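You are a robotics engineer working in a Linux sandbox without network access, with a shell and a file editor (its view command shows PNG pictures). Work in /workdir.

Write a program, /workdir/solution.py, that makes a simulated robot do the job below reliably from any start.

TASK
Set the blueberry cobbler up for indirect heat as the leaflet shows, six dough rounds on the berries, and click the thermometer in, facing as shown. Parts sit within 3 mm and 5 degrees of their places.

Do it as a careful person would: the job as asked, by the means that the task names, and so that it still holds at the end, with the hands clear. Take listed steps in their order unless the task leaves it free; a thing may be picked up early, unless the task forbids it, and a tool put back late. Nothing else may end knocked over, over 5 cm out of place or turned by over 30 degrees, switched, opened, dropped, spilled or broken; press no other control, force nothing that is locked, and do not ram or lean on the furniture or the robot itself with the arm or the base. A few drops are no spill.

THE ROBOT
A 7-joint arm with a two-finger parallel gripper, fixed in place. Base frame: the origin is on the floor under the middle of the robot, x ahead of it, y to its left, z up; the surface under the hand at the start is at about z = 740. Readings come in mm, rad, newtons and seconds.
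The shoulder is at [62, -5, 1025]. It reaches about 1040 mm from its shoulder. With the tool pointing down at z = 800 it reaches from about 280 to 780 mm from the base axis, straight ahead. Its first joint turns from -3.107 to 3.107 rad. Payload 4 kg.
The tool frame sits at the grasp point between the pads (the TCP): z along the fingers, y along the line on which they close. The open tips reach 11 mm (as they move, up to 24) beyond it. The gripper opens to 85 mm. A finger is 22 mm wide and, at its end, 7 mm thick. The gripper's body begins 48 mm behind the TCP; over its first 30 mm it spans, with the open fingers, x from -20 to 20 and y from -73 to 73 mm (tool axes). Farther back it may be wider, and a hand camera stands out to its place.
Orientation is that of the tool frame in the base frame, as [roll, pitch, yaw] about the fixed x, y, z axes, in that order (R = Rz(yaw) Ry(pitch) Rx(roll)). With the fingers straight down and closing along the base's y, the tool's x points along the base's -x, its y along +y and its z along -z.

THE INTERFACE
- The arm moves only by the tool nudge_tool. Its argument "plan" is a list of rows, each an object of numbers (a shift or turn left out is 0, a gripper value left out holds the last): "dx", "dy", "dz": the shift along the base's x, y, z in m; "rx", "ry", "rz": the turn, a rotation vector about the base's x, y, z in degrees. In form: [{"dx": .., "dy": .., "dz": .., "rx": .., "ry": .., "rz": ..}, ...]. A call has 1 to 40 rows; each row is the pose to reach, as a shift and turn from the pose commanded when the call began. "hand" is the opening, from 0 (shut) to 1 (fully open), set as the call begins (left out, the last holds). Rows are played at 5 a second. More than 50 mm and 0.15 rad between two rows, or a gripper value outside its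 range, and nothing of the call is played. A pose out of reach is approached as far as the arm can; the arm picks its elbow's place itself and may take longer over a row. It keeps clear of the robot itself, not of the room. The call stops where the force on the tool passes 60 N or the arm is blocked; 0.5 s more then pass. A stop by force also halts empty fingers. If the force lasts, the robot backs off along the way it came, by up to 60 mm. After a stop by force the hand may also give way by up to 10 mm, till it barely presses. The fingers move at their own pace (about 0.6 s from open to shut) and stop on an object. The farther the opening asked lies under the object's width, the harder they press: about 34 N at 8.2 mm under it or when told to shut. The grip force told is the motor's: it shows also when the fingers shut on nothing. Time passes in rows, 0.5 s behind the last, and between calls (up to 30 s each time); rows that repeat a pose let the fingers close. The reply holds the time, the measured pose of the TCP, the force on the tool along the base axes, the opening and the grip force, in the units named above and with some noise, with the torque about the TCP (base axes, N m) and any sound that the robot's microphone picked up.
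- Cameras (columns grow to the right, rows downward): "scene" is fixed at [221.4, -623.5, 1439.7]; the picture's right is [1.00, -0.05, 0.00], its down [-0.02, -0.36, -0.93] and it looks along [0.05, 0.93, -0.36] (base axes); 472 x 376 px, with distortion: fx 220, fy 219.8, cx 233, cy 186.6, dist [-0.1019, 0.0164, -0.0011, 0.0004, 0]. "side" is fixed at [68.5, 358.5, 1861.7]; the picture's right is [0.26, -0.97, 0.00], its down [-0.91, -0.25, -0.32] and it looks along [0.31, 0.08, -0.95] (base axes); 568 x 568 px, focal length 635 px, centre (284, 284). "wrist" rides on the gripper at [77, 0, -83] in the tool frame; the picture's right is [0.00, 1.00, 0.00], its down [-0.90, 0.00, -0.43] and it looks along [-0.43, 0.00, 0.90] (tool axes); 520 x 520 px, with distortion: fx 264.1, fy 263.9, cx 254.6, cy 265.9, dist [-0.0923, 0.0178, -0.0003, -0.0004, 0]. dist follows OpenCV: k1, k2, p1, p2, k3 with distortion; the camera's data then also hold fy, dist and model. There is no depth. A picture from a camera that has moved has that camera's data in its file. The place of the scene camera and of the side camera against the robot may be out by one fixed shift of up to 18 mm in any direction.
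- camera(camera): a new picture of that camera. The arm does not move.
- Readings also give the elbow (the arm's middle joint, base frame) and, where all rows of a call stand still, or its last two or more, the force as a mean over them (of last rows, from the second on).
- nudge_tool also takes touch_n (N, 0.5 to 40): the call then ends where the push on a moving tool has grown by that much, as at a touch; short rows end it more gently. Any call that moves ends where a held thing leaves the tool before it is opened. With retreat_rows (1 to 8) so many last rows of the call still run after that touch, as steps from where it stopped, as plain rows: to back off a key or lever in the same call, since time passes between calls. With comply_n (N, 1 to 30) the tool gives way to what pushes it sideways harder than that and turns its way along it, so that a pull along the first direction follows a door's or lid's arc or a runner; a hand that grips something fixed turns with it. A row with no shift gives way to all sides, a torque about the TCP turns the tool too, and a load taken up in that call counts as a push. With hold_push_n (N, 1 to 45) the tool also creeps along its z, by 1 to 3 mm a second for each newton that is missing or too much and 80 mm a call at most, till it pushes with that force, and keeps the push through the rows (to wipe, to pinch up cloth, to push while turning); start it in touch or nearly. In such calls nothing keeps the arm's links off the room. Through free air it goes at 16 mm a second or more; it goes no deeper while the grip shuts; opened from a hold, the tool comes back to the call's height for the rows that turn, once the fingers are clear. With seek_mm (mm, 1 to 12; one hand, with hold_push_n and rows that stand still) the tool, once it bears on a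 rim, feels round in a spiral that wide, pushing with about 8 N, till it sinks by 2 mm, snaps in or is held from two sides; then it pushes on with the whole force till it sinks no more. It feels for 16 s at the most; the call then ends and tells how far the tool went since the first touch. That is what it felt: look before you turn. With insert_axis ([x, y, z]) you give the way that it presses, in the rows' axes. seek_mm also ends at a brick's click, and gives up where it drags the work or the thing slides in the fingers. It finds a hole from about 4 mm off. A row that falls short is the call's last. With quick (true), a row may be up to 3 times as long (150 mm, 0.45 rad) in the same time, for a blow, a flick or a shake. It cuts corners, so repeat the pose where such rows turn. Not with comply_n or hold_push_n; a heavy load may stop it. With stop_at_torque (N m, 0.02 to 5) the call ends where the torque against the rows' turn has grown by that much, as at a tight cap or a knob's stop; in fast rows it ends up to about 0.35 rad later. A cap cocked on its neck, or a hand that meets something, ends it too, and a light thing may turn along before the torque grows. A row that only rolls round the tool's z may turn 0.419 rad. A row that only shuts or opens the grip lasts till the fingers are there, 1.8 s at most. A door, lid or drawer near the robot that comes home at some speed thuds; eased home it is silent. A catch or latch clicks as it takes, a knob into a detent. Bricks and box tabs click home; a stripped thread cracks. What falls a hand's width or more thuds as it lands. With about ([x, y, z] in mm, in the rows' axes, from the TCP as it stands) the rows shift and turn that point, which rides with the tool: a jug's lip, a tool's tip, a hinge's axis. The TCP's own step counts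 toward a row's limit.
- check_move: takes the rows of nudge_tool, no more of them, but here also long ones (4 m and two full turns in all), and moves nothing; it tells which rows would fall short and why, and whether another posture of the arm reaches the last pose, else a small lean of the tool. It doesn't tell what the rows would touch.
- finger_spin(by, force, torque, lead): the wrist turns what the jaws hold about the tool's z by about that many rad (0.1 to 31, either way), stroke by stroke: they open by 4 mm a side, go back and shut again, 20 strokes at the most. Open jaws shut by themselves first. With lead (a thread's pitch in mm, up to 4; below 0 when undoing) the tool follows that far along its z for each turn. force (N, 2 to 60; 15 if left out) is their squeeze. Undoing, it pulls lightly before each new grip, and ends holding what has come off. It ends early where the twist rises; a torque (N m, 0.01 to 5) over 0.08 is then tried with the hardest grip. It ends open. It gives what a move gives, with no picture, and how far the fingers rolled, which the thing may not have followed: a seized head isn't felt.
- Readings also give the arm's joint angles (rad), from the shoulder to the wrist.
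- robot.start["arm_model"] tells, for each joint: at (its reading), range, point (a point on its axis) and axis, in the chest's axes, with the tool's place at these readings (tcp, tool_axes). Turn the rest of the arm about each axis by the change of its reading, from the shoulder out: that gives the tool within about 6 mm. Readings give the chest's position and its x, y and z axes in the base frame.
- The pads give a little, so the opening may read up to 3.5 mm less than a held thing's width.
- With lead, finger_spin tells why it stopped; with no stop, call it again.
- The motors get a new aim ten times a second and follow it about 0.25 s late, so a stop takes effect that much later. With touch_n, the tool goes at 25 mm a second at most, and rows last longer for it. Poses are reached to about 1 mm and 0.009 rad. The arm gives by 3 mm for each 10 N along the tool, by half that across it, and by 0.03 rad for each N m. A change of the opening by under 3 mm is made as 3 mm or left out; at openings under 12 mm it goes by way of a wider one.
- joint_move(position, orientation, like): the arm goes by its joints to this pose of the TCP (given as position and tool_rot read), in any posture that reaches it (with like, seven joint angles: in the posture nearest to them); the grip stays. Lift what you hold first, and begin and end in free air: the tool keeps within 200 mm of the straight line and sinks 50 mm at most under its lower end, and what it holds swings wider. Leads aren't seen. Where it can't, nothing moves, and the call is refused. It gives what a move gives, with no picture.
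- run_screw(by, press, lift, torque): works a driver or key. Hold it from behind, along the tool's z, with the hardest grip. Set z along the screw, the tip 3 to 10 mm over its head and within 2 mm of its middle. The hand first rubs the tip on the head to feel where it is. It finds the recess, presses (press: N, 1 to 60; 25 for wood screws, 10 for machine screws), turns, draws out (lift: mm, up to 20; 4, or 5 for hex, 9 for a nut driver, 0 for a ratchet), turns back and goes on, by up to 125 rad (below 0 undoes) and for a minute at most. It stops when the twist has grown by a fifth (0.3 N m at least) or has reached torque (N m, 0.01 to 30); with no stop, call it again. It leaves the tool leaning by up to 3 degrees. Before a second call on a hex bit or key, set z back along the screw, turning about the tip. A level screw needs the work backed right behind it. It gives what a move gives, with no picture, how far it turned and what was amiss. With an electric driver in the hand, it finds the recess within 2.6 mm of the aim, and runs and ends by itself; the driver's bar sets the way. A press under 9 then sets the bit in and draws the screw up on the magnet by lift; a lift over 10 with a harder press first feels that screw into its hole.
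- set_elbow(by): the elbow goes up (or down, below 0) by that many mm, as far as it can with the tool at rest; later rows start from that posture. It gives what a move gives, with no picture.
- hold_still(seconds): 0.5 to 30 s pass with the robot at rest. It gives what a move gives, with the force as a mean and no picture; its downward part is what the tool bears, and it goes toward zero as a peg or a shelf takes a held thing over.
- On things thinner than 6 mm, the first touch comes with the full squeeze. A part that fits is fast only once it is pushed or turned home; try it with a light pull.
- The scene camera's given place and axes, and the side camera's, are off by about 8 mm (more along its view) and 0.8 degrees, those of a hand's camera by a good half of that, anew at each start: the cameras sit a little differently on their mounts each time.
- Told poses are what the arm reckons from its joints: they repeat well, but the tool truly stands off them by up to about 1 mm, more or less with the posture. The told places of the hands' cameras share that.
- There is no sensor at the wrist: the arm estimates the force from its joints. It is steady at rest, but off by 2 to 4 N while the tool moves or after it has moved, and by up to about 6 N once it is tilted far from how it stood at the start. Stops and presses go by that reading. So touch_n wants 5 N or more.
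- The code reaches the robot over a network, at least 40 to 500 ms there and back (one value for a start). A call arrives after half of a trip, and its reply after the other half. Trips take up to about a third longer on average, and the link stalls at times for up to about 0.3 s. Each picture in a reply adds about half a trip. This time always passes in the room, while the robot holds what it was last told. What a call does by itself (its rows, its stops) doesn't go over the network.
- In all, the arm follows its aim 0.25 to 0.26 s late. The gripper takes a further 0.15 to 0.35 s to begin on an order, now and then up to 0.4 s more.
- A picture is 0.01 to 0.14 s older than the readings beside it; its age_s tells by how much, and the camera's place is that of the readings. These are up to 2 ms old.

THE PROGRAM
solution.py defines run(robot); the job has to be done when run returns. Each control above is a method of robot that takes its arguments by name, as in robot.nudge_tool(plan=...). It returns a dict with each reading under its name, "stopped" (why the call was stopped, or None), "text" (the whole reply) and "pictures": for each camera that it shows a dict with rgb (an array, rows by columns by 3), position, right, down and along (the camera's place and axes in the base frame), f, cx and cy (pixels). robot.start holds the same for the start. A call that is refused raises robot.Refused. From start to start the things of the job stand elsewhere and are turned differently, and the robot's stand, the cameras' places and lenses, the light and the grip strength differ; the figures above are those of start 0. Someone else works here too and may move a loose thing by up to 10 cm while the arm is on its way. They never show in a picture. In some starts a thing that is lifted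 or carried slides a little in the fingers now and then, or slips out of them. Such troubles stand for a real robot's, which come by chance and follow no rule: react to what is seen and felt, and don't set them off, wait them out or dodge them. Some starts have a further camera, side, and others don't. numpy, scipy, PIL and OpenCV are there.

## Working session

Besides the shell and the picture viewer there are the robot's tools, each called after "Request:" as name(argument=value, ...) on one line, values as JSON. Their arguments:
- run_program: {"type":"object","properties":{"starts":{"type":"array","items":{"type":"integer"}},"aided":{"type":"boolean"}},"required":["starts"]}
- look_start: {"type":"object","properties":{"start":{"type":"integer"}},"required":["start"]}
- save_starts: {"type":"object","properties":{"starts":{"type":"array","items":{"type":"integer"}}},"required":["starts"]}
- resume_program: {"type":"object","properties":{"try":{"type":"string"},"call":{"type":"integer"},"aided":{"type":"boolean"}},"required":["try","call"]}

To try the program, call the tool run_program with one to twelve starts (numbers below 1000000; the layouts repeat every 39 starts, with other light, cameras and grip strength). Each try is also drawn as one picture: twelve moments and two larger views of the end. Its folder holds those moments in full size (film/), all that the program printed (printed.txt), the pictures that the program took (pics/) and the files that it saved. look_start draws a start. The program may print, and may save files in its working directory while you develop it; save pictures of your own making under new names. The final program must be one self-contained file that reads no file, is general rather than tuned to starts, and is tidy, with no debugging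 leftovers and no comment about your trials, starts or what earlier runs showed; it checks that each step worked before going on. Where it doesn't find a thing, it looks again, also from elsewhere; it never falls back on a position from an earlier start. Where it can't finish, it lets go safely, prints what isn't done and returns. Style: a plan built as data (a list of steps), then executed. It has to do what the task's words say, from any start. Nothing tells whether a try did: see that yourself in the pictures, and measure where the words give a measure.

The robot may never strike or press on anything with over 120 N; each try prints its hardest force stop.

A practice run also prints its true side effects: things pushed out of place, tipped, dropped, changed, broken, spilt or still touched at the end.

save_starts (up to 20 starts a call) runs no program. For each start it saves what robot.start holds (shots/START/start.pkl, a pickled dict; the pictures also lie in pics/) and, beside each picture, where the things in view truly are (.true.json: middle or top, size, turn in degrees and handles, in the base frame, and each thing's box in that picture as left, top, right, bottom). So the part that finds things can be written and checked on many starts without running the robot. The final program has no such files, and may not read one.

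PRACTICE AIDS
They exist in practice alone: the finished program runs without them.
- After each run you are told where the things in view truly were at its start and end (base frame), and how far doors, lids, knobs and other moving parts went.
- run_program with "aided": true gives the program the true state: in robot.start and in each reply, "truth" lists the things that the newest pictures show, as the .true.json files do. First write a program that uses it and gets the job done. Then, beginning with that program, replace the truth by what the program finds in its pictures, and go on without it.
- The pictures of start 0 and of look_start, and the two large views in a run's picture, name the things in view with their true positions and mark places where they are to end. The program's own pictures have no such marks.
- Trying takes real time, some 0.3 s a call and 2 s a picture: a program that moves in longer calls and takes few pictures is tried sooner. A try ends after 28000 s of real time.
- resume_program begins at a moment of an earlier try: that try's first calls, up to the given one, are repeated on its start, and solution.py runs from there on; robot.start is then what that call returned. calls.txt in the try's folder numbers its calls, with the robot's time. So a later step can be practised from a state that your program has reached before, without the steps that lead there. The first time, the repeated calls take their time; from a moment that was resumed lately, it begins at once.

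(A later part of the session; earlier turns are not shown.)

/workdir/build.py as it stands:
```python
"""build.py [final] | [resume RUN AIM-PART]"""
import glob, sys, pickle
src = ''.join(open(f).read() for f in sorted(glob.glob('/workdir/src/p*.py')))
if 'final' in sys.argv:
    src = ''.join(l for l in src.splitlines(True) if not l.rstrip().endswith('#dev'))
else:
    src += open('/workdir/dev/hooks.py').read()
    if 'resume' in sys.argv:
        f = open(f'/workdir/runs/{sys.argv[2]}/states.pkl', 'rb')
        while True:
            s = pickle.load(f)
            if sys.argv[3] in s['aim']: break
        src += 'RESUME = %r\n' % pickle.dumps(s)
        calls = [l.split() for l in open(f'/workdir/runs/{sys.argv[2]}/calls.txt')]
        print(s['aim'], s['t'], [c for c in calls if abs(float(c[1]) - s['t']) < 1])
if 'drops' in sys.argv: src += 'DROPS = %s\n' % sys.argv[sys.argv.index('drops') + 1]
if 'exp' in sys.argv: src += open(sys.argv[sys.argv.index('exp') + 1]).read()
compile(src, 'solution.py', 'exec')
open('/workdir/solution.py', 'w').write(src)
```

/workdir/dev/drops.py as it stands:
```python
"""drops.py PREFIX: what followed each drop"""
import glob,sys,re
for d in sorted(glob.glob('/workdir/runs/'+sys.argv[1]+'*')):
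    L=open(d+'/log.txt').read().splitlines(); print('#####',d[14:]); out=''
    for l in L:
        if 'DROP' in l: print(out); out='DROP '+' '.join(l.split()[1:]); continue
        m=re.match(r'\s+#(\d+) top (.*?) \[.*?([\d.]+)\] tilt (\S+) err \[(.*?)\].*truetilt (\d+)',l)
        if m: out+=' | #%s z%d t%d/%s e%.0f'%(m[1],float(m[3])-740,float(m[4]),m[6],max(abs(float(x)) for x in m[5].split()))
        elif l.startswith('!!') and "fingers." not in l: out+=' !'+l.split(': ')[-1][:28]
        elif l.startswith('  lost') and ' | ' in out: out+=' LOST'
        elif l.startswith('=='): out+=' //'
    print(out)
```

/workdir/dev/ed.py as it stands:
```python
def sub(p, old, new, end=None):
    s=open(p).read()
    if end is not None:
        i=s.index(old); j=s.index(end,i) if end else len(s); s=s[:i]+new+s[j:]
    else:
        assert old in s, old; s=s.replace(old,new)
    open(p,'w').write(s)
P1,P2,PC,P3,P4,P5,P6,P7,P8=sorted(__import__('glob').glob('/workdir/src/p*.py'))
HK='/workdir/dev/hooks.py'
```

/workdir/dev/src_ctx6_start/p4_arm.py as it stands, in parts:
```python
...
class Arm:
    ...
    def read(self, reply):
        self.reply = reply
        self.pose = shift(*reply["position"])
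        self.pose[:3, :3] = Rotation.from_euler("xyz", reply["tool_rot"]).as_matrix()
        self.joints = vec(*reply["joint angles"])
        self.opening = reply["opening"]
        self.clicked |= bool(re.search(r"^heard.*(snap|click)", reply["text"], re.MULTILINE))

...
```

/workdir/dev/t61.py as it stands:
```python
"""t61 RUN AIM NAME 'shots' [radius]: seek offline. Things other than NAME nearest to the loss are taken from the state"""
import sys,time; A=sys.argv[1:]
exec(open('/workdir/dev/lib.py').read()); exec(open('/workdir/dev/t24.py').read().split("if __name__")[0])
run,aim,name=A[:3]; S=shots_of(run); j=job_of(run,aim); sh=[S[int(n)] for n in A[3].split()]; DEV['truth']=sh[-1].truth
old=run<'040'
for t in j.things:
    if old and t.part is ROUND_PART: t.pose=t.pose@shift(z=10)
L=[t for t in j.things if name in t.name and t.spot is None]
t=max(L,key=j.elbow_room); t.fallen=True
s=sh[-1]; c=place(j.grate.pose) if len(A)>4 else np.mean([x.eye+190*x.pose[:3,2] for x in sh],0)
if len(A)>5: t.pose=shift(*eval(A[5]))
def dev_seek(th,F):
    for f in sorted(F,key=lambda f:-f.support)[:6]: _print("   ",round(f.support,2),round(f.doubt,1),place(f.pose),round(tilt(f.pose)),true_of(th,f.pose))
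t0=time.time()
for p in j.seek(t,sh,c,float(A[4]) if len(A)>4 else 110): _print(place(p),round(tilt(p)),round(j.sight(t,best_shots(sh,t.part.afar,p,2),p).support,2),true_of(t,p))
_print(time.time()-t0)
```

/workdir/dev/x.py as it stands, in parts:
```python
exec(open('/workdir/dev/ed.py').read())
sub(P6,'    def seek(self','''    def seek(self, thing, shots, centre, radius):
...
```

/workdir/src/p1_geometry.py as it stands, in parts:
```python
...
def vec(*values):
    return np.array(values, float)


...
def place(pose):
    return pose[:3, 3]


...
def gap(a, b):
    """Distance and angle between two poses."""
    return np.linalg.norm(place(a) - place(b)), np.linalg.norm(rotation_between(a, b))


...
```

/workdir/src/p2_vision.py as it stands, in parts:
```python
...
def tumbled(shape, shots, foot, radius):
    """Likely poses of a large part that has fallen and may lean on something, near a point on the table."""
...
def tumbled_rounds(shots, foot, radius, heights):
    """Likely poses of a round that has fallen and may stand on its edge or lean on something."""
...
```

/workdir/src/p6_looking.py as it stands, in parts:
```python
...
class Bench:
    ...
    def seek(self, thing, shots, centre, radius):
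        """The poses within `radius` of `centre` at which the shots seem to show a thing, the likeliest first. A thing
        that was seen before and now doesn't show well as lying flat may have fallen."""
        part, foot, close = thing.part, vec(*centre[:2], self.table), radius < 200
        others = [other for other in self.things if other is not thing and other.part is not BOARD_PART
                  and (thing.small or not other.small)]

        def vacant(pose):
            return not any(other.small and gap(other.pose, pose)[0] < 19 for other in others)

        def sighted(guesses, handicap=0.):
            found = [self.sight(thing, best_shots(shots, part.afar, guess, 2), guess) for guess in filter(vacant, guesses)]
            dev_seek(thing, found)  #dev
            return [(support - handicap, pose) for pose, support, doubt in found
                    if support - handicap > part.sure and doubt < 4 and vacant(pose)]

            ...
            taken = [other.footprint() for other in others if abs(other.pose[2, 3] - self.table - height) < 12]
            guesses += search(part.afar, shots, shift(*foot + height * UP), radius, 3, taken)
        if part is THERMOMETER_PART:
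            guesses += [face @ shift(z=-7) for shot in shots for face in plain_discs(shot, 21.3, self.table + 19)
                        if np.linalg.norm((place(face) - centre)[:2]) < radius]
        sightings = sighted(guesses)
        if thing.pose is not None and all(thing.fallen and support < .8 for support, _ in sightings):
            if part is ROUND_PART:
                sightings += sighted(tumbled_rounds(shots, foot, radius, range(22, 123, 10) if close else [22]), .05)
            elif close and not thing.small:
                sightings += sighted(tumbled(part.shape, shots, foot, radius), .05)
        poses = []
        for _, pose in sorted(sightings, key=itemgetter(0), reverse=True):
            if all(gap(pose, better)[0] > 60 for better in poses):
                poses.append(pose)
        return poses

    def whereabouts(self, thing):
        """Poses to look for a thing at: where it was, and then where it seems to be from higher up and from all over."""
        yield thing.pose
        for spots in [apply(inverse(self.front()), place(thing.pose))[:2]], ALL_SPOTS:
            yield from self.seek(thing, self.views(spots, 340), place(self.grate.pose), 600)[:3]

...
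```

```bash
cd /workdir && cat dev/t51.py; cat dev/t25.py; cat dev/t24.py; cat dev/lib.py
```

```text
"""planner on randomly disturbed layouts: t51 FIRST LAST"""
import sys,time; A=sys.argv[1:]; sys.argv=sys.argv[:1]
exec(open('/workdir/dev/t25.py').read().split("if __name__=='__main__':")[0])
def disturbed(seed):
    R=np.random.default_rng(seed); j=layout(seed%39); F=j.front()
    if not j.all_of(LEAFLET_PART): j.things.append(Thing(LEAFLET_PART,F@shift(R.uniform(-100,100),R.uniform(126,168),3)@turn('z',R.uniform(-8,8))))
    if not j.all_of(BLOCK_PART): j.things.append(Thing(BLOCK_PART,F@shift(-255,-215,0)))
    board=(j.all_of(BOARD_PART) or [None])[0]
    for t in j.things:
        if not t.part.grips: continue
        others=[s for o in j.things if o is not t and (o is not board or not t.small) for s in o.solids()]
        if R.random()<.3 and clearances(surface(t.solids(),6),others).min()>-3: continue
        for _ in range(200):
            a=R.uniform(0,360); p=place(t.pose)+R.uniform(0,100)*turn('z',a)[:3,0]
            on=t.small and board and distance(board.solids()[0],vec(*p[:2],744))<0
            P=shift(*p[:2],740+t.part.levels[0]+(8 if on else 0))@turn('z',R.uniform(0,360) if t.small or R.random()<.5 else yaw(t.pose))
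            pts=surface(posed(P,t.part.solids),6); loc=apply(inverse(F),pts)
            if clearances(pts,others).min()>1 and loc[:,1].min()>-290 and loc[:,0].min()>-430 and np.hypot(*(p-SHOULDER)[:2])<950 and np.hypot(*(p-SHOULDER)[:2])>270: t.pose=P; break
    j.fence_off(); return j
def plan_all(j):
    out=[]; th=(j.all_of(THERMOMETER_PART) or [None])[0]
    fake(j,out)
    try:
        if th: t=th; j.clear_parts()
        for step in PLAN[2:11]:
            part,spot=(*step.arguments,(0,0))[:2]; L=[t for t in j.all_of(part) if t.spot is None]
            if not L: continue
            t=max(L,key=j.elbow_room); t.spot=spot; out.append(fake_move(j,t,part.grips,[j.places_of(t)[0]@s for s in t.spins()]))
        if th:
            t=th; goals=j.standing_goals()
            try: out.append(fake_move(j,th,STANDING_GRIPS,goals,3.5))
            except NoGrip: j.lay_aside(th,None); out.append(fake_move(j,th,STANDING_GRIPS,goals))
    except Trouble as e:
        p=place(t.pose); out.append('TROUBLE %s at %s r %.0f yaw-bearing %.0f room %.0f'%(e,p.round(),np.hypot(*(p-SHOULDER)[:2]),wrap(yaw(t.pose)-bearing(p)),clearances(surface(t.solids(),8),[s for o in j.things if o is not t and o.part is not BOARD_PART for s in o.solids()]).min()))
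    return out
if __name__=='__main__':
    for seed in range(int(A[0]),int(A[1])):
        _print(seed,' '.join(o for o in plan_all(disturbed(seed)) if o),flush=True)
import json,sys,os
sys.argv=sys.argv[:]; exec(open('/workdir/dev/t24.py').read().split("if __name__")[0])
def log(*a): LOG.append(a)
LOG=[]
def layout(i):
    T={}
    for f in glob.glob(f'/workdir/shots/{i}/**/*.true.json',recursive=True):
        d=json.load(open(f)); d=d if isinstance(d,list) else d['things']
        for t in d: T[(t['name'],tuple(t['centre']))]=t
    class R: start=pickle.load(open(f'/workdir/shots/{i}/start.pkl','rb'))
    j=Job(R); T=list(T.values()); g=[t for t in T if 'baking' in t['name']][0]
    for key,part in (('baking',GRATE_PART),('leaflet',LEAFLET_PART),('shield',SHIELD_PART),('dish',DISH_PART),('trivet',TRIVET_PART),('round',ROUND_PART),('thermometer',THERMOMETER_PART),('block',BLOCK_PART),('floured',BOARD_PART)):
        for t in T:
            if key not in t['name'] or np.hypot(*(vec(*t['centre'])-g['centre'])[:2])>620: continue
            c=vec(*t['centre']); P=shift(*c[:2],740)@turn('z',t['yaw'])
            if key=='round': P[2,3]=c[2]
            if key=='thermometer':
                P=shift(*c)@turn('z',t['yaw']+90)@turn('y',90-t.get('tilt',90))@shift(-15.5)
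                if t.get('tilt',90)>100 or t.get('tilt',90)<85: P=shift(z=1)@P
            if key=='leaflet':
                if np.hypot(*(c-g['centre'])[:2])>330: continue
                P=P@(turn('z',0) if P[:3,1]@(c-SHOULDER)>0 else turn('z',180))@shift(0,-67,2)
            j.things.append(Thing(part,P)); j.things[-1].home=P
    j.grate=j.things[0]; j.fence_off(); return j
def fake_move(j,thing,grips,goals,limit=np.inf):
    grip,goal=j.choose(thing,grips,goals,limit); c=LOG[-1][-1]; lean=LOG[-1][-2]; n=len(LOG)
    j.arm.pose=shift(z=40)@thing.pose@grip.tool; j.arm.opening=np.mean(grip.reads); o=inverse(grip.tool); j.hold=Hold(thing,grip,o,o,np.eye(4),thing.pose)
    j.way_to(shift(z=20)@goal,j.hold,j.arm.pose); room=LOG[-1][-1]; J=len(LOG)-n-1; lean=str(lean)+('J%d'%LOG[-2][-1] if J else ''); thing.pose=goal; j.arm.pose=goal@grip.tool
    return f'{thing.name[:2]}{lean}:{c[1]:.1f}'+(f' room{room:.0f}' if room<10 else '') if c[1]>1.3 or J or room<10 or thing.part is THERMOMETER_PART else ''
def fake(j,out):
    j.take=lambda thing,shots,grips,goals: out.append('aside '+fake_move(j,thing,grips,goals)); j.put=j.locate=lambda x: None
if __name__=='__main__':
  for i in map(int,sys.argv[1:]) if len(sys.argv)>1 else range(39):
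    j=layout(i); out=[]; th=(j.all_of(THERMOMETER_PART) or [None])[0]
    fake(j,out)
    if len(j.things)!=14: out.append('n=%d'%len(j.things))
    try:
        if th: j.clear_parts()
        for step in PLAN[2:11]:
            part,spot=(*step.arguments,(0,0))[:2]; L=[t for t in j.all_of(part) if t.spot is None]
            if not L: continue
            t=max(L,key=j.elbow_room); t.spot=spot; out.append(fake_move(j,t,part.grips,[j.places_of(t)[0]@s for s in t.spins()]))
        if th:
            goals=j.standing_goals()
            try: out.append(fake_move(j,th,STANDING_GRIPS,goals,3.5))
            except NoGrip: j.lay_aside(th,None); out.append(fake_move(j,th,STANDING_GRIPS,goals))
            e,g,ps=j.turn_to_front(th.pose); out.append('face %.2f %.0f gap %.0f'%(e,gap(ps[0],ps[-1])[1],clearances(swept([p@g.tool for p in ps],hand_points(34)),j.solids(th)).min()))
    except Trouble as e: out.append('TROUBLE '+str(e))
    _print(i,' '.join(o for o in out if o),flush=True)
import pickle,glob,sys
src=''.join(open(f).read() for f in sorted(glob.glob('/workdir/src/p*.py')))+open('/workdir/dev/hooks.py').read()
exec(src)
def log(*a): _print(*[fmt(x) for x in a])
def job_of(run,aim):
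    f=open(f'/workdir/runs/{run}/states.pkl','rb')
    while True:
        s=pickle.load(f)
        if aim in s['aim']: break
    global RESUME; RESUME=pickle.dumps(s)
    class R: start=pickle.load(open('/workdir/shots/0/start.pkl','rb'))
    j=Job(R); dev_start(j,PLAN); return j
if __name__=='__main__':
    j=job_of('020_start35','thermometer'); th,=j.all_of(THERMOMETER_PART); S=j.solids(th)
    for g in STANDING_GRIPS:
        for a in range(0,360,15):
            tool=j.in_socket(a)@g.tool; gaps=clearances(apply(tool,hand_points(g.leave)),S,25.)
            _print(a,round(ease(tool),2),round(ease(backed(tool,60)),2),joints_for(tool).round(1),gaps.min().round(1),gaps.argmin(),len(S))
        break
import pickle,glob,sys,time,os
exec(''.join(open(f).read() for f in sorted(glob.glob('/workdir/src/p[12]*.py'))))
np.set_printoptions(precision=2,suppress=True,linewidth=200)
def oldmount(x): return twist(np.r_[x[:3],np.degrees(x[3:]/100)])
def dataset(f,mount=None):
    d=pickle.load(open(f,'rb')); S={k:Shot(v['pic'],85.2,mount) for k,v in d.items()}; T={}
    for v in d.values():
        for t in v['truth']: T[(t['name'],tuple(t['centre']))]=t
    return S,list(T.values())
FILES=sorted(glob.glob('/workdir/runs/01[45]_*/data.pkl'))
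def tr(T,n): return [t for t in T if n in t['name']]
def tpose(t,z=740): return shift(*t['centre'][:2],z)@turn('z',t['yaw'])
def show(shot,items,size=480,S=4,gain=1.,pad=12,matches=True,text=''):
    im=cv2.resize(np.clip(255*(shot.rgb/255)**(1/gain),0,255).astype('u1'),None,fx=S,fy=S,interpolation=cv2.INTER_CUBIC); U=[]
    for shape,pose in items:
        for e in shape.edges: U.append(shot.project(apply(pose,e.points)))
    U=(np.vstack(U)+.5)*S-.5; lo=np.clip(U.min(0)-pad*S,0,500*S).astype(int); hi=np.clip(U.max(0)+pad*S,20*S,520*S).astype(int); hi=np.maximum(hi,lo+20)
    im=im[lo[1]:hi[1],lo[0]:hi[0]]; k=size/max(im.shape[:2]); im=cv2.resize(im,None,fx=k,fy=k,interpolation=cv2.INTER_AREA)
    for u in (U-lo)*k: cv2.circle(im,tuple(int(c*16) for c in np.clip(u,-9999,9999)),14,(255,0,0),-1,cv2.LINE_AA,4)
    o=np.zeros((size,size,3),'u1'); o[:im.shape[0],:im.shape[1]]=im[:size,:size]; cv2.putText(o,text,(3,14),0,.5,(255,0,255),1); return o
def sheet(ims,n,f='/workdir/dev/v2.png'):
    ims=list(ims)
    while len(ims)%n: ims.append(ims[0]*0)
    cv2.imwrite(f,np.vstack([np.hstack(ims[i:i+n]) for i in range(0,len(ims),n)])[...,::-1])
_M={}
def calibrated(f):
    p='/workdir/dev/mounts.pkl'; M=pickle.load(open(p,'rb')) if os.path.exists(p) else {}
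    if f not in M:
        S,T=dataset(f); M[f]=find_mount([s for k,s in S.items() if k[0] in 'gz' or k in ('s0','s1','s2','start')]); pickle.dump(M,open(p,'wb'))
    return dataset(f,M[f])
def stream(f):
    out=[]; f=open(f,'rb')
    while True:
        try: out.append(pickle.load(f))
        except EOFError: return out
def shots_of(run):
    D=stream(f'/workdir/runs/{run}/shots.pkl'); mount=D[-1]['mount']; S={}
    for d in D:
        pic=dict(d['pic']); pic['rgb']=cv2.imdecode(pic['rgb'],1)
        s=Shot(pic,d['opening'],mount); s.truth=d['truth']; s.arm=d['tool']; s.t=d['t']; S[d['n']]=s
    return S
SHAPES={s.name:s for s in (GRATE,SHIELD,TRIVET,DISH,ROUND,THERMOMETER)}
def terr(shot,name,pose):
    key={'heat shield':'shield','dough round':'round','grate':'baking'}.get(name,name)
    mid=apply(pose,{'thermometer':(15.5,0,0),'grate':(0,0,17),'dough round':(0,0,0)}.get(name,(0,0,SHAPES[name].size[2]/2)))
    L=[t for t in shot.truth if key in t['name']]
    if not L: return None
    t=min(L,key=lambda t:np.linalg.norm(mid-t['centre']))
    return np.r_[mid-t['centre'], 0 if name=='dough round' else wrap(2*(yaw(pose)-t['yaw']))/2, tilt(pose), t['tilt']].round(1)
```

```bash
cd /workdir && python3 - <<'E'
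exec(open('dev/ed.py').read())
sub(P6,'''        part, foot, close = thing.part, vec(*centre[:2], self.table), radius < 200
''','''        part, foot, close = thing.part, vec(*centre[:2], self.table), radius < 200
        apart, most_doubt = (19, 4) if close or thing.pose is None else (30, 10)
''')
sub(P6,"gap(other.pose, pose)[0] < 19 for","gap(other.pose, pose)[0] < apart for")
sub(P6,"def sighted(guesses, handicap=0.):","def sighted(guesses, sure=part.sure, handicap=0.):")
sub(P6,"if support - handicap > part.sure and doubt < 4 and vacant(pose)]","if support > sure and doubt < most_doubt and vacant(pose)]")
sub(P6,'''                sightings += sighted(tumbled_rounds(shots, foot, radius, range(22, 123, 10) if close else [22]), .05)
''','''                heights = range(22, 123, 10) if close else [22]
                sightings += sighted(tumbled_rounds(shots, foot, radius, heights), .68, .05)
''')
sub(P6,"sighted(tumbled(part.shape, shots, foot, radius), .05)","sighted(tumbled(part.shape, shots, foot, radius), part.sure + .05, .05)")
sub(P6,"place(self.grate.pose), 600)[:3]","place(self.grate.pose), 600)[:4]")
E
python3 dev/t61.py 039_start23 "front middle" round "73" 600; grep -n "" runs/039_start23/log.txt | sed -n '/DROP dough/,+25p' | cut -c1-170 | head -60
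```

```text
    0.4 8.1 [646.  332.3 747.6] 17 err [ -2.   -0.7 -13.4] yaw 0.0 truetilt 134
    0.38 7.9 [643.7 334.3 754.5] 15 err [-4.3  1.3 -6.5] yaw 0.0 truetilt 134
    0.38 4.9 [725.4 442.1 767.2] 180 err [ 77.4 109.1   6.2] yaw 0.0 truetilt 134
    0.35 2.6 [534.4 597.4 835. ] 0 err [161.4 100.4  77. ] yaw 0.0 truetilt 0
    0.35 6.2 [743.3 437.8 746.4] 14 err [ 95.3 104.8 -14.6] yaw 0.0 truetilt 134
    0.35 5.5 [643.9 339.  767.2] 0 err [-4.1  6.   6.2] yaw 0.0 truetilt 134
    0.82 6.2 [645.1 336.7 765.5] 66 err [-2.9  3.7  4.5] yaw 0.0 truetilt 134
    0.75 18.3 [341.6 731.2 764.1] 67 err [33.6 72.2 14.1] yaw 0.0 truetilt 0
    0.75 3.7 [542.8 630.8 782.3] 68 err [169.8 133.8  24.3] yaw 0.0 truetilt 0
    0.75 25.9 [344.  726.8 770.6] 58 err [36.  67.8 20.6] yaw 0.0 truetilt 0
    0.67 20.3 [707.8 368.2 772.5] 82 err [59.8 35.2 11.5] yaw 0.0 truetilt 134
    0.66 5.3 [721.2 408.8 782.9] 84 err [73.2 75.8 21.9] yaw 0.0 truetilt 134
[645.1 336.7 765.5] 66 0.82 err [-2.9  3.7  4.5] yaw 0.0 truetilt 134
[542.8 630.8 782.3] 68 0.75 err [169.8 133.8  24.3] yaw 0.0 truetilt 0
1.710658073425293
149:  DROP dough round 24 [511.5 497.3 124.6]
150:  lost 61.60 0.20
151:!! Trouble with the front middle dough round: the dough round isn't in the fingers.
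152:    seek dough round (0.37 0.34 0.33 0.32 0.31 0.31)
153:    seek dough round (0.85 0.75 0.75 0.62 0.62 0.61)
154:  #57 top dough round [504.4 517.2 847.4] tilt 89.3 err [-0.9 -0.3  0.5] yaw 0.0 truetilt 90
155:  way 20.00
156:  grip dough round lean 62 (0.62 1.90)
157:  near 0.87 (2.21 0.44)
158:  #58 near dough round [494.5 534.3 847.4] tilt 89.9 err [-0.3 -0.2  0.4] yaw 0.0 truetilt 90
159:  shut 42.00 0.70 (0.20 -1.30 0.10) [-0.6  0.9 -1.2]
160:  way 20.00
161:  lowered [0. 0. 0.] [-0.6  0.1 -1.8] -2.90 42.00 0.60
162:  #59 round 0.26 42.00 0.60 err [0.2 0.5 2.4] yaw 0.0 truetilt 170
163:  #59 down 0.26 1.63
164:  grate 0.89 (0.21 0.05)
165:    seek dough round (0.77 0.75 0.75 0.53 0.50 0.08)
166:  #62 top dough round [716.6 202.7 741.7] tilt 8.6 err [-0.6 -0.4  1.5] yaw 0.0 truetilt 180
167:  way 20.00
168:  grip dough round lean 0 (0.00 0.16)
169:  near 0.50 (0.42 1.36)
170:  #63 near dough round [715.2 203.3 739.8] tilt 0.0 err [-0.8 -0.7 -0.2] yaw 0.0 truetilt 180
171:  way 20.00
172:  grip dough round lean 0 (0.00 0.15)
173:  shut 40.50 2.10 (-0.70 0.70 0.70) [-0.2  0.3  0.4]
174:  way 20.00
```

```bash
cd /workdir && python3 build.py drops '{"dough round":1,"trivet":1,"heat shield":1,"thermometer":1,"dish":1}'
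```

```text
(no output)
```

Request:
run_program(starts=[23,32,25,27], aided=true)

```text
start 23: the program ran to its end; ended at 1221 s after 624 calls; force stops 0; side effects: none; picture: runs/040_start23/film.png
truly, at the start (base frame, mm): iron baking grate middle [542.0, 484.0, 757.0], turned -88.0 degrees; heat shield middle [517.0, 791.0, 750.0], turned 18.0 degrees; wire trivet middle [585.0, 136.0, 755.0], turned -19.0 degrees; blueberry dish middle [360.0, 177.0, 766.0], turned -82.0 degrees; dough round middle [294.0, 478.0, 758.0], turned 91.0 degrees; dough round middle [303.0, 402.0, 758.0], turned -14.0 degrees; dough round middle [308.0, 659.0, 750.0], turned 58.0 degrees; dough round middle [263.0, 846.0, 750.0], turned 60.0 degrees; dough round middle [373.0, 497.0, 758.0], turned 6.0 degrees; dough round middle [533.0, 293.0, 750.0], turned 168.0 degrees; grate thermometer middle [352.0, 572.0, 756.0], turned -170.0 degrees; floured board middle [336.0, 494.0, 744.0], turned -86.0 degrees
truly, at the end (base frame, mm): iron baking grate middle [542.0, 484.0, 757.0], turned -88.0 degrees; heat shield middle [541.0, 499.0, 767.0], turned 92.0 degrees; wire trivet middle [542.0, 498.0, 776.0], turned -88.0 degrees; blueberry dish middle [541.0, 498.0, 817.0], turned 92.0 degrees; dough round middle [510.0, 554.0, 835.0], turned 117.0 degrees; dough round middle [515.0, 441.0, 835.0], turned -27.0 degrees; dough round middle [568.0, 500.0, 835.0], turned 24.0 degrees; dough round middle [513.0, 497.0, 835.0], turned -10.0 degrees; dough round middle [572.0, 443.0, 835.0], turned 13.0 degrees; dough round middle [567.0, 556.0, 835.0], turned -177.0 degrees; grate thermometer middle [469.0, 351.0, 798.0], turned -87.0 degrees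; floured board middle [336.0, 494.0, 744.0], turned -86.0 degrees; leaflet middle [792.0, 563.0, 873.0], turned -89.0 degrees; wooden block middle [325.0, 735.0, 751.0], turned -90.0 degrees
Trouble with finding the grate and the parts: a thermometer isn't to be found.
Trouble with the heat shield on the grate: the heat shield isn't in the fingers.
Trouble with the heat shield on the grate: the heat shield isn't in the fingers.
Trouble with the trivet in the shield: the trivet isn't in the fingers.
Trouble with the trivet in the shield: the trivet isn't in the fingers.
Trouble with the dish on the trivet: the dish isn't in the fingers.
Trouble with the front middle dough round: the dough round isn't in the fingers.
Trouble with the front left dough round: the dough round isn't in the fingers.
Trouble with the front right dough round: the dough round isn't in the fingers.
Trouble with the back middle dough round: the dough round isn't in the fingers.
Trouble with the back left dough round: the dough round isn't in the fingers.
Trouble with the back left dough round: there is no way to look there.
Trouble with the back right dough round: the dough round isn't in the fingers.
Trouble with the thermometer clicked in, facing the front: the thermometer isn't in the fingers.
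Done.

start 32: the program ran to its end; ended at 1346 s after 669 calls; force stops 0; side effects: none; picture: runs/040_start32/film.png
truly, at the start (base frame, mm): iron baking grate middle [485.0, -447.0, 757.0], turned -178.0 degrees; heat shield middle [765.0, -419.0, 750.0], turned 107.0 degrees; wire trivet middle [120.0, -510.0, 755.0], turned -42.0 degrees; blueberry dish middle [237.0, -244.0, 766.0], turned 179.0 degrees; dough round middle [624.0, -207.0, 758.0], turned -53.0 degrees; dough round middle [513.0, -186.0, 758.0], turned 36.0 degrees; dough round middle [438.0, -209.0, 758.0], turned -136.0 degrees; dough round middle [595.0, -298.0, 758.0], turned 155.0 degrees; dough round middle [511.0, -259.0, 758.0], turned -74.0 degrees; dough round middle [436.0, -283.0, 758.0], turned -67.0 degrees; grate thermometer middle [795.0, -204.0, 748.0], turned 35.0 degrees; floured board middle [513.0, -249.0, 744.0], turned 178.0 degrees; wooden block middle [745.0, -231.0, 751.0], turned 164.0 degrees
truly, at the end (base frame, mm): iron baking grate middle [485.0, -447.0, 757.0], turned -178.0 degrees; heat shield middle [500.0, -448.0, 767.0], turned -178.0 degrees; wire trivet middle [500.0, -448.0, 776.0], turned 2.0 degrees; blueberry dish middle [499.0, -448.0, 817.0], turned 2.0 degrees; dough round middle [498.0, -420.0, 835.0], turned -56.0 degrees; dough round middle [513.0, -186.0, 758.0], turned 36.0 degrees; dough round middle [442.0, -421.0, 835.0], turned -31.0 degrees; dough round middle [535.0, -417.0, 855.0], turned 142.0 degrees; dough round middle [506.0, -243.0, 758.0], turned -76.0 degrees; dough round middle [555.0, -418.0, 835.0], turned 119.0 degrees; grate thermometer middle [795.0, -204.0, 748.0], turned 35.0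 degrees; floured board middle [513.0, -249.0, 744.0], turned 178.0 degrees; leaflet middle [495.0, -678.0, 873.0], turned -179.0 degrees; wooden block middle [745.0, -231.0, 751.0], turned 164.0 degrees
Trouble with the heat shield on the grate: the heat shield isn't where it was.
Trouble with the heat shield on the grate: the heat shield isn't in the fingers.
Trouble with the trivet in the shield: the trivet isn't in the fingers.
Trouble with the dish on the trivet: the dish isn't in the fingers.
Trouble with the dish on the trivet: the dish isn't in the fingers.
Trouble with the front middle dough round: the dough round isn't in the fingers.
Trouble with the front left dough round: the dough round isn't in the fingers.
Trouble with the front right dough round: the dough round isn't in the fingers.
Trouble with the front right dough round: the dough round isn't in the fingers.
Trouble with the front right dough round: the dough round isn't in the fingers.
Trouble with the front right dough round: the dough round isn't in the fingers.
  return _methods._mean(a, axis=axis, dtype=dtype,
  ret = ret.dtype.type(ret / rcount)
Trouble with the front right dough round: the dough round isn't in the fingers.
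Trouble with the back middle dough round: the dough round isn't in the fingers.
Trouble with the back middle dough round: the dough round isn't in the fingers.
Trouble with the back middle dough round: there is no way to look there.
Trouble with the back middle dough round: there is no way to look there.
Trouble with the back middle dough round: the dough round isn't to be found.
Trouble with the back middle dough round: there is no way to look there.
Not done: the back middle dough round; the back left dough round; the back right dough round; a look over the six rounds; the thermometer clicked in, facing the front; the last look over the cobbler.

start 25: the program ran to its end; ended at 504 s after 250 calls; force stops 0; side effects: none; picture: runs/040_start25/film.png
truly, at the start (base frame, mm): iron baking grate middle [535.0, -430.0, 757.0], turned -180.0 degrees; heat shield middle [818.0, -470.0, 750.0], turned 4.0 degrees; wire trivet middle [191.0, -533.0, 755.0], turned -118.0 degrees; blueberry dish middle [216.0, -254.0, 766.0], turned 176.0 degrees; dough round middle [717.0, -249.0, 750.0], turned 5.0 degrees; dough round middle [544.0, -185.0, 758.0], turned 68.0 degrees; dough round middle [414.0, -200.0, 750.0], turned -144.0 degrees; dough round middle [732.0, -337.0, 750.0], turned -22.0 degrees; dough round middle [555.0, -280.0, 758.0], turned -88.0 degrees; dough round middle [422.0, -285.0, 754.0], turned -27.0 degrees; grate thermometer middle [738.0, -155.0, 747.0], turned -22.0 degrees; floured board middle [555.0, -243.0, 744.0], turned -180.0 degrees; gas valve middle [-50.0, -365.0, 764.0], turned -163.0 degrees; gas valve middle [-50.0, -295.0, 764.0], turned 180.0 degrees; gas valve middle [-50.0, -435.0, 764.0], turned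 -146.0 degrees; leaflet middle [556.0, -678.0, 873.0], turned 178.0 degrees
truly, at the end (base frame, mm): iron baking grate middle [535.0, -430.0, 757.0], turned -180.0 degrees; heat shield middle [550.0, -430.0, 767.0], turned 0.0 degrees; wire trivet middle [550.0, -430.0, 776.0], turned -179.0 degrees; blueberry dish middle [549.0, -428.0, 817.0], turned 0.0 degrees; dough round middle [717.0, -249.0, 750.0], turned 5.0 degrees; dough round middle [532.0, -314.0, 769.0], turned -105.0 degrees; dough round middle [414.0, -200.0, 750.0], turned -144.0 degrees; dough round middle [732.0, -337.0, 750.0], turned -22.0 degrees; dough round middle [555.0, -264.0, 758.0], turned -85.0 degrees; dough round middle [422.0, -285.0, 754.0], turned -27.0 degrees; grate thermometer middle [738.0, -155.0, 747.0], turned -22.0 degrees; floured board middle [555.0, -243.0, 744.0], turned -180.0 degrees; wooden block middle [785.0, -225.0, 751.0], turned -180.0 degrees; leaflet middle [556.0, -678.0, 873.0], turned 178.0 degrees
Trouble with the heat shield on the grate: the heat shield isn't in the fingers.
Trouble with the trivet in the shield: the trivet isn't in the fingers.
Trouble with the dish on the trivet: the dish isn't in the fingers.
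Trouble with the front middle dough round: the dough round isn't in the fingers.
Trouble with the front middle dough round: there is no way to take the dough round.
Trouble with the front middle dough round: there is no way to take the dough round.
Trouble with the front middle dough round: there is no way to take the dough round.
Trouble with the front middle dough round: there is no way to take the dough round.
Trouble with the front middle dough round: there is no way to take the dough round.
Not done: the front middle dough round; the front left dough round; the front right dough round; the back middle dough round; the back left dough round; the back right dough round; a look over the six rounds; the thermometer clicked in, facing the front; the last look over the cobbler.

start 27: the program ran to its end; ended at 935 s after 517 calls; force stops 0; side effects: none; picture: runs/040_start27/film.png
truly, at the start (base frame, mm): iron baking grate middle [530.0, 435.0, 757.0], turned -90.0 degrees; heat shield middle [489.0, 754.0, 750.0], turned -175.0 degrees; wire trivet middle [550.0, 143.0, 755.0], turned -90.0 degrees; blueberry dish middle [366.0, 127.0, 766.0], turned -85.0 degrees; dough round middle [302.0, 508.0, 758.0], turned -94.0 degrees; dough round middle [384.0, 548.0, 756.0], turned -76.0 degrees; dough round middle [364.0, 307.0, 757.0], turned 166.0 degrees; dough round middle [521.0, 621.0, 750.0], turned 76.0 degrees; dough round middle [306.0, 366.0, 758.0], turned -100.0 degrees; dough round middle [278.0, 594.0, 750.0], turned 81.0 degrees; grate thermometer middle [322.0, 449.0, 756.0], turned 34.0 degrees; gas valve middle [465.0, -150.0, 764.0], turned -73.0 degrees; gas valve middle [535.0, -150.0, 764.0], turned -56.0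 degrees; gas valve middle [395.0, -150.0, 764.0], turned -90.0 degrees; sealing washer middle [523.0, -235.0, 762.0], turned -90.0 degrees; sealing washer middle [465.0, -235.0, 762.0], turned -90.0 degrees
truly, at the end (base frame, mm): iron baking grate middle [530.0, 435.0, 757.0], turned -90.0 degrees; heat shield middle [530.0, 448.0, 767.0], turned -90.0 degrees; wire trivet middle [532.0, 450.0, 776.0], turned -90.0 degrees; blueberry dish middle [531.0, 451.0, 817.0], turned 91.0 degrees; dough round middle [302.0, 508.0, 758.0], turned -94.0 degrees; dough round middle [504.0, 394.0, 835.0], turned 100.0 degrees; dough round middle [502.0, 506.0, 835.0], turned 169.0 degrees; dough round middle [521.0, 620.0, 750.0], turned 76.0 degrees; dough round middle [559.0, 450.0, 835.0], turned 31.0 degrees; dough round middle [503.0, 450.0, 835.0], turned 73.0 degrees; grate thermometer middle [321.0, 447.0, 756.0], turned 33.0 degrees; floured board middle [334.0, 430.0, 744.0], turned -94.0 degrees; leaflet middle [759.0, 437.0, 873.0], turned -86.0 degrees; wooden block middle [325.0, 685.0, 751.0], turned -90.0 degrees
Trouble with the heat shield on the grate: the heat shield isn't in the fingers.
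Trouble with the trivet in the shield: the trivet isn't in the fingers.
Trouble with the trivet in the shield: the trivet isn't where it was.
Trouble with the trivet in the shield: the trivet isn't in the fingers.
Trouble with the dish on the trivet: the dish isn't in the fingers.
Trouble with the front middle dough round: the dough round isn't in the fingers.
Trouble with the front left dough round: the dough round isn't in the fingers.
Trouble with the front right dough round: the dough round isn't in the fingers.
Trouble with the back middle dough round: the dough round isn't in the fingers.
  return _methods._mean(a, axis=axis, dtype=dtype,
  ret = ret.dtype.type(ret / rcount)
Trouble with the back left dough round: there is no way to look there.
Trouble with the back left dough round: there is no way to look there.
Trouble with the back left dough round: there is no way to look there.
Trouble with the back left dough round: there is no way to look there.
Trouble with the back left dough round: there is no way to look there.
Trouble with the back left dough round: there is no way to look there.
Not done: the back left dough round; the back right dough round; a look over the six rounds; the thermometer clicked in, facing the front; the last look over the cobbler.
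```

```bash
cd /workdir; python3 dev/drops.py 040 | cut -c1-330
```

```text
##### 040_start23
 // !a thermometer isn't to be fo // // | #25 z0 t0/0 e1 LOST | #28 z0 t0/0 e1
DROP heat shield 18 [554.4 586. 40.1] | #31 z22 t3/4 e1 // | #36 z0 t0/0 e1
DROP trivet 19 [546.7 438.1 61.6] | #41 z27 t7/6 e2 | #46 z0 t0/0 e2 LOST | #51 z19 t10/10 e1 | #56 z0 t0/0 e1 // | #61 z0 t0/0 e1
DROP dish 20 [517.6 458.2 71.4] | #64 z52 t1/0 e1 // | #70 z9 t0/0 e1
DROP dough round 7 [344.6 728.7 49.5] | #73 z32 t0/0 e1 // | #80 z17 t0/0 e1
DROP dough round 8 [374.1 506.1 57.8] | #86 z23 t54/51 e2 | #89 z9 t0/0 e1 // | #96 z19 t0/0 e1
DROP dough round 23 [513.7 441.4 135.9] // | #108 z9 t0/0 e1
DROP dough round 6 [382.2 612.4 81.4] | #113 z14 t12/16 e1 | #118 z94 t6/0 e1 // | #125 z10 t1/0 e1
DROP dough round 18 [558.8 500.8 135.5] !there is no way to look ther | #131 z114 t5/0 e1 // | #138 z17 t0/0 e1
DROP dough round 10 [461. 472.3 144.8] | #143 z14 t12/16 e2 // // | #151 z15 t1/91 e1 | #151 z15 t1/91 e1
DROP thermometer 13 [425. 260.1 54.8] | #157 z7 t1/91 e1 // // !!! Done.
##### 040_start25
 // // // | #10 z0 t0/0 e1
DROP heat shield 4 [ 761.8 -460.5 40.2] | #15 z14 t7/7 e2 | #19 z0 t0/0 e1 // | #24 z0 t0/0 e1
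DROP trivet 11 [ 369.4 -480.5 62. ] | #29 z12 t6/6 e1 | #34 z0 t0/0 e2 // | #39 z0 t0/0 e1
DROP dish 23 [ 547.9 -429.4 71.5] | #42 z53 t1/0 e2 | #47 z51 t0/0 e1 | #52 z51 t0/0 e1 // | #58 z19 t3/0 e1
DROP dough round 19 [ 546.6 -363.9 134.7] | #63 z29 t85/95 e1 !there is no way to take the  | #65 z29 t85/95 e1 !there is no way to take the  | #67 z28 t85/95 e1 !there is no way to take the  | #69 z28 t85/95 e1 !there is no way to take the  | #71 z29 t85/95 e1 !there is no way to take the  !the front middle dough round
##### 040_start27
 // // // | #10 z0 t0/0 e0
DROP heat shield 9 [506.9 624.9 59.1] | #15 z19 t6/7 e1 | #19 z0 t0/0 e0 // | #24 z0 t0/0 e0
DROP trivet 9 [541.7 270. 61.6] | #29 z14 t8/8 e1 | #34 z0 t0/0 e1 !the trivet isn't where it wa | #37 z0 t0/0 e1 LOST | #40 z0 t0/0 e0 // | #45 z0 t0/0 e0
DROP dish 15 [476.4 341.1 71.7] | #50 z21 t23/23 e1 | #55 z0 t0/0 e0 // | #66 z9 t0/0 e1
DROP dough round 7 [352.6 545.3 50.3] | #71 z14 t8/13 e0 // | #78 z16 t22/21 e1
DROP dough round 22 [497.3 496.9 136.1] | #85 z17 t20/20 e2 // | #93 z15 t4/20 e1
DROP dough round 7 [424.2 495.7 115.3] | #98 z17 t180/180 e0 | #101 z20 t91/90 e1 | #104 z8 t6/0 e2 // | #111 z17 t0/0 e1
DROP dough round 20 [527.2 439.3 135.8] | #119 z21 t91/90 e1 | #122 z9 t0/0 e1 // !there is no way to look ther !there is no way to look ther !there is no way to look ther !there is no way to look ther !there is no way to look ther !there is no way to look ther !the back left dough round; t
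##### 040_start32
 // // // !the heat shield isn't where 
DROP heat shield 14 [ 595.4 -437.8 69.3] | #16 z25 t3/4 e1 //
DROP trivet 6 [ 206.3 -447.5 41.4] //
DROP dish 3 [ 279.3 -279.1 47.1] //
DROP dough round 6 [ 586.1 -269. 59.1] | #51 z21 t91/90 e1 //
DROP dough round 12 [ 499.4 -355.6 145.3] | #66 z20 t22/58 e2 //
DROP dough round 15 [ 440.9 -350.8 135.5] | #82 z21 t90/90 e0 LOST LOST | #99 z107 t90/90 e0 LOST | #114 z21 t91/90 e1 LOST // | #131 z18 t0/0 e1 LOST | #137 z17 t6/0 e1
DROP dough round 15 [ 531.5 -416.9 135.3] !there is no way to look ther !there is no way to look ther !the dough round isn't to be  !there is no way to look ther !the back middle dough round;
```

```bash
cd /workdir && sed -n '/== the back middle/,$p' runs/040_start27/log.txt | cut -c1-190 | head -70
```

```text
== the back middle dough round t 754.20
    seek dough round (0.90 0.90 0.89 0.87 0.19 0.18)
  #111 top dough round [305.8 365.4 757.8] tilt 0.0 err [-0.2 -0.6 -0.2] yaw 0.0 truetilt 0
  way 18.91
  grip dough round lean 0 (0.00 0.14)
  near 0.80 (0.67 1.27)
  #112 near dough round [305.8 365.4 757.8] tilt 0.0 err [-0.2 -0.6 -0.2] yaw 0.0 truetilt 0
    nudge 771.40 stopped in row 3: the held thing left the tool; th ()  (0.36 0.00) (1.60 -0.20 0.90) 51.20 1.70
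  shut 41.60 1.40 (1.40 -0.20 1.40) [-0.   0.3  0.4]
  way 18.90
  DROP dough round 20 [527.2 439.3 135.8]
  lost 62.40 0.00
!! Trouble with the back middle dough round: the dough round isn't in the fingers.
    seek dough round (0.91 0.37 0.32 0.30 0.28 0.27)
    seek dough round (0.95 0.94 0.20 0.19 0.19 0.15)
  #116 top dough round [565.5 417.9 835. ] tilt 180.0 err [ 0.5 -0.1 -0. ] yaw 0.0 truetilt 180
  way 19.52
  grip dough round lean 155 (0.75 1.94)
  near 0.81 (0.47 0.84)
  #117 near dough round [565.6 417.9 835. ] tilt 180.0 err [ 0.6 -0.1 -0. ] yaw 0.0 truetilt 180
  shut 41.90 1.20 (1.90 -1.10 4.90) [0.2 0.2 0.2]
  way 19.26
    elbow (266.90 364.10 1068.10) [ 1.1  1.5  1.5  1.  -0.5  1.4 -1.5]
    elbow (268.90 364.70 1010.90) [ 1.1  1.6  1.4  1.  -0.6  1.4 -1.6]
  lowered [0. 0. 0.] [ 0.2  0.1 -0.8] 2.10 41.90 1.20
    elbow (268.10 365.80 1034.80) [ 1.1  1.5  1.5  1.  -0.5  1.4 -1.5]
    elbow (267.10 363.00 1073.20) [ 1.1  1.4  1.5  1.  -0.5  1.4 -1.5]
    seek dough round (0.73 0.31 0.30 0.28 0.11 0.11)
    seek dough round (0.72 0.70 0.46 0.41 0.40 0.39)
  #119 top dough round [632.3 121.6 761.4] tilt 91.1 err [ 0.3  0.6 -0.6] yaw 0.0 truetilt 90
  way 20.00
  grip dough round lean 77 (0.75 0.66)
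  near 0.62 (1.59 0.56)
  #120 near dough round [632.3 121.7 761.4] tilt 91.4 err [ 0.3  0.7 -0.6] yaw 0.0 truetilt 90
  shut 42.40 0.80 (1.60 -0.60 2.80) [-0.2 -0.1  0.4]
  way 20.00
  lowered [0. 0. 0.] [ 0.1 -0.5 -1.1] 0.60 42.40 0.80
    seek dough round (0.85 0.83 0.44 0.34 0.20 0.17)
  #122 top dough round [635.  158.2 749.8] tilt 0.0 err [-0.  -0.8 -0.2] yaw 0.0 truetilt 0
  way 20.00
  grip dough round lean 0 (0.00 0.13)
  near 0.69 (1.59 0.41)
  #123 near dough round [634.9 158.1 749.8] tilt 0.0 err [-0.1 -0.9 -0.2] yaw 0.0 truetilt 0
    nudge 912.60 stopped in row 3: the held thing left the tool; th ()  (0.37 0.53) (1.00 1.40 -0.10) 41.90 0.00
  shut 42.40 0.70 (1.00 1.50 -0.20) [-0.2  0.2 -0.9]
  #124 round 0.51 42.40 0.20 err [-0.3 -0.2 -0.3] yaw 0.0 truetilt 0
  way 20.00
  #125 round 0.58 42.40 0.20 err [-0.4 -0.  -0.1] yaw 0.0 truetilt 0
  lowered [0. 0. 0.] [-0.4 -0.2 -0.6] -0.40 42.40 0.60
  #126 round 0.73 42.40 0.60 err [ 0.1 -0.2 -0. ] yaw 0.0 truetilt 0
  #126 down 0.45 0.37
  grate 0.90 (0.02 0.05)
  #127 sits dish (0 0) 0.74 miss 2.06 [1.3 1.5] err [ 0.8 -0.2 -0. ] yaw 0.2 truetilt 0
  #127 sits dough round (56 -28) 0.92 miss 2.32 [2.2 0.7] err [ 0.8 -0.1 -0. ] yaw 0.0 truetilt 0
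  #127 sits dough round (0 28) 0.82 miss 1.89 [1.6 0.2] err [ 1.1 -0.5 -0. ] yaw 0.0 truetilt 0
    seek dough round (0.92 0.92 0.23 0.22 0.22 0.20)
== the back left dough round t 934.90
!! Trouble with the back left dough round: there is no way to look there.
!! Trouble with the back left dough round: there is no way to look there.
!! Trouble with the back left dough round: there is no way to look there.
!! Trouble with the back left dough round: there is no way to look there.
!! Trouble with the back left dough round: there is no way to look there.
!! Trouble with the back left dough round: there is no way to look there.
!! Not done: the back left dough round; the back right dough round; a look over the six rounds; the thermometer clicked in, facing the front; the last look over the cobbler.
```

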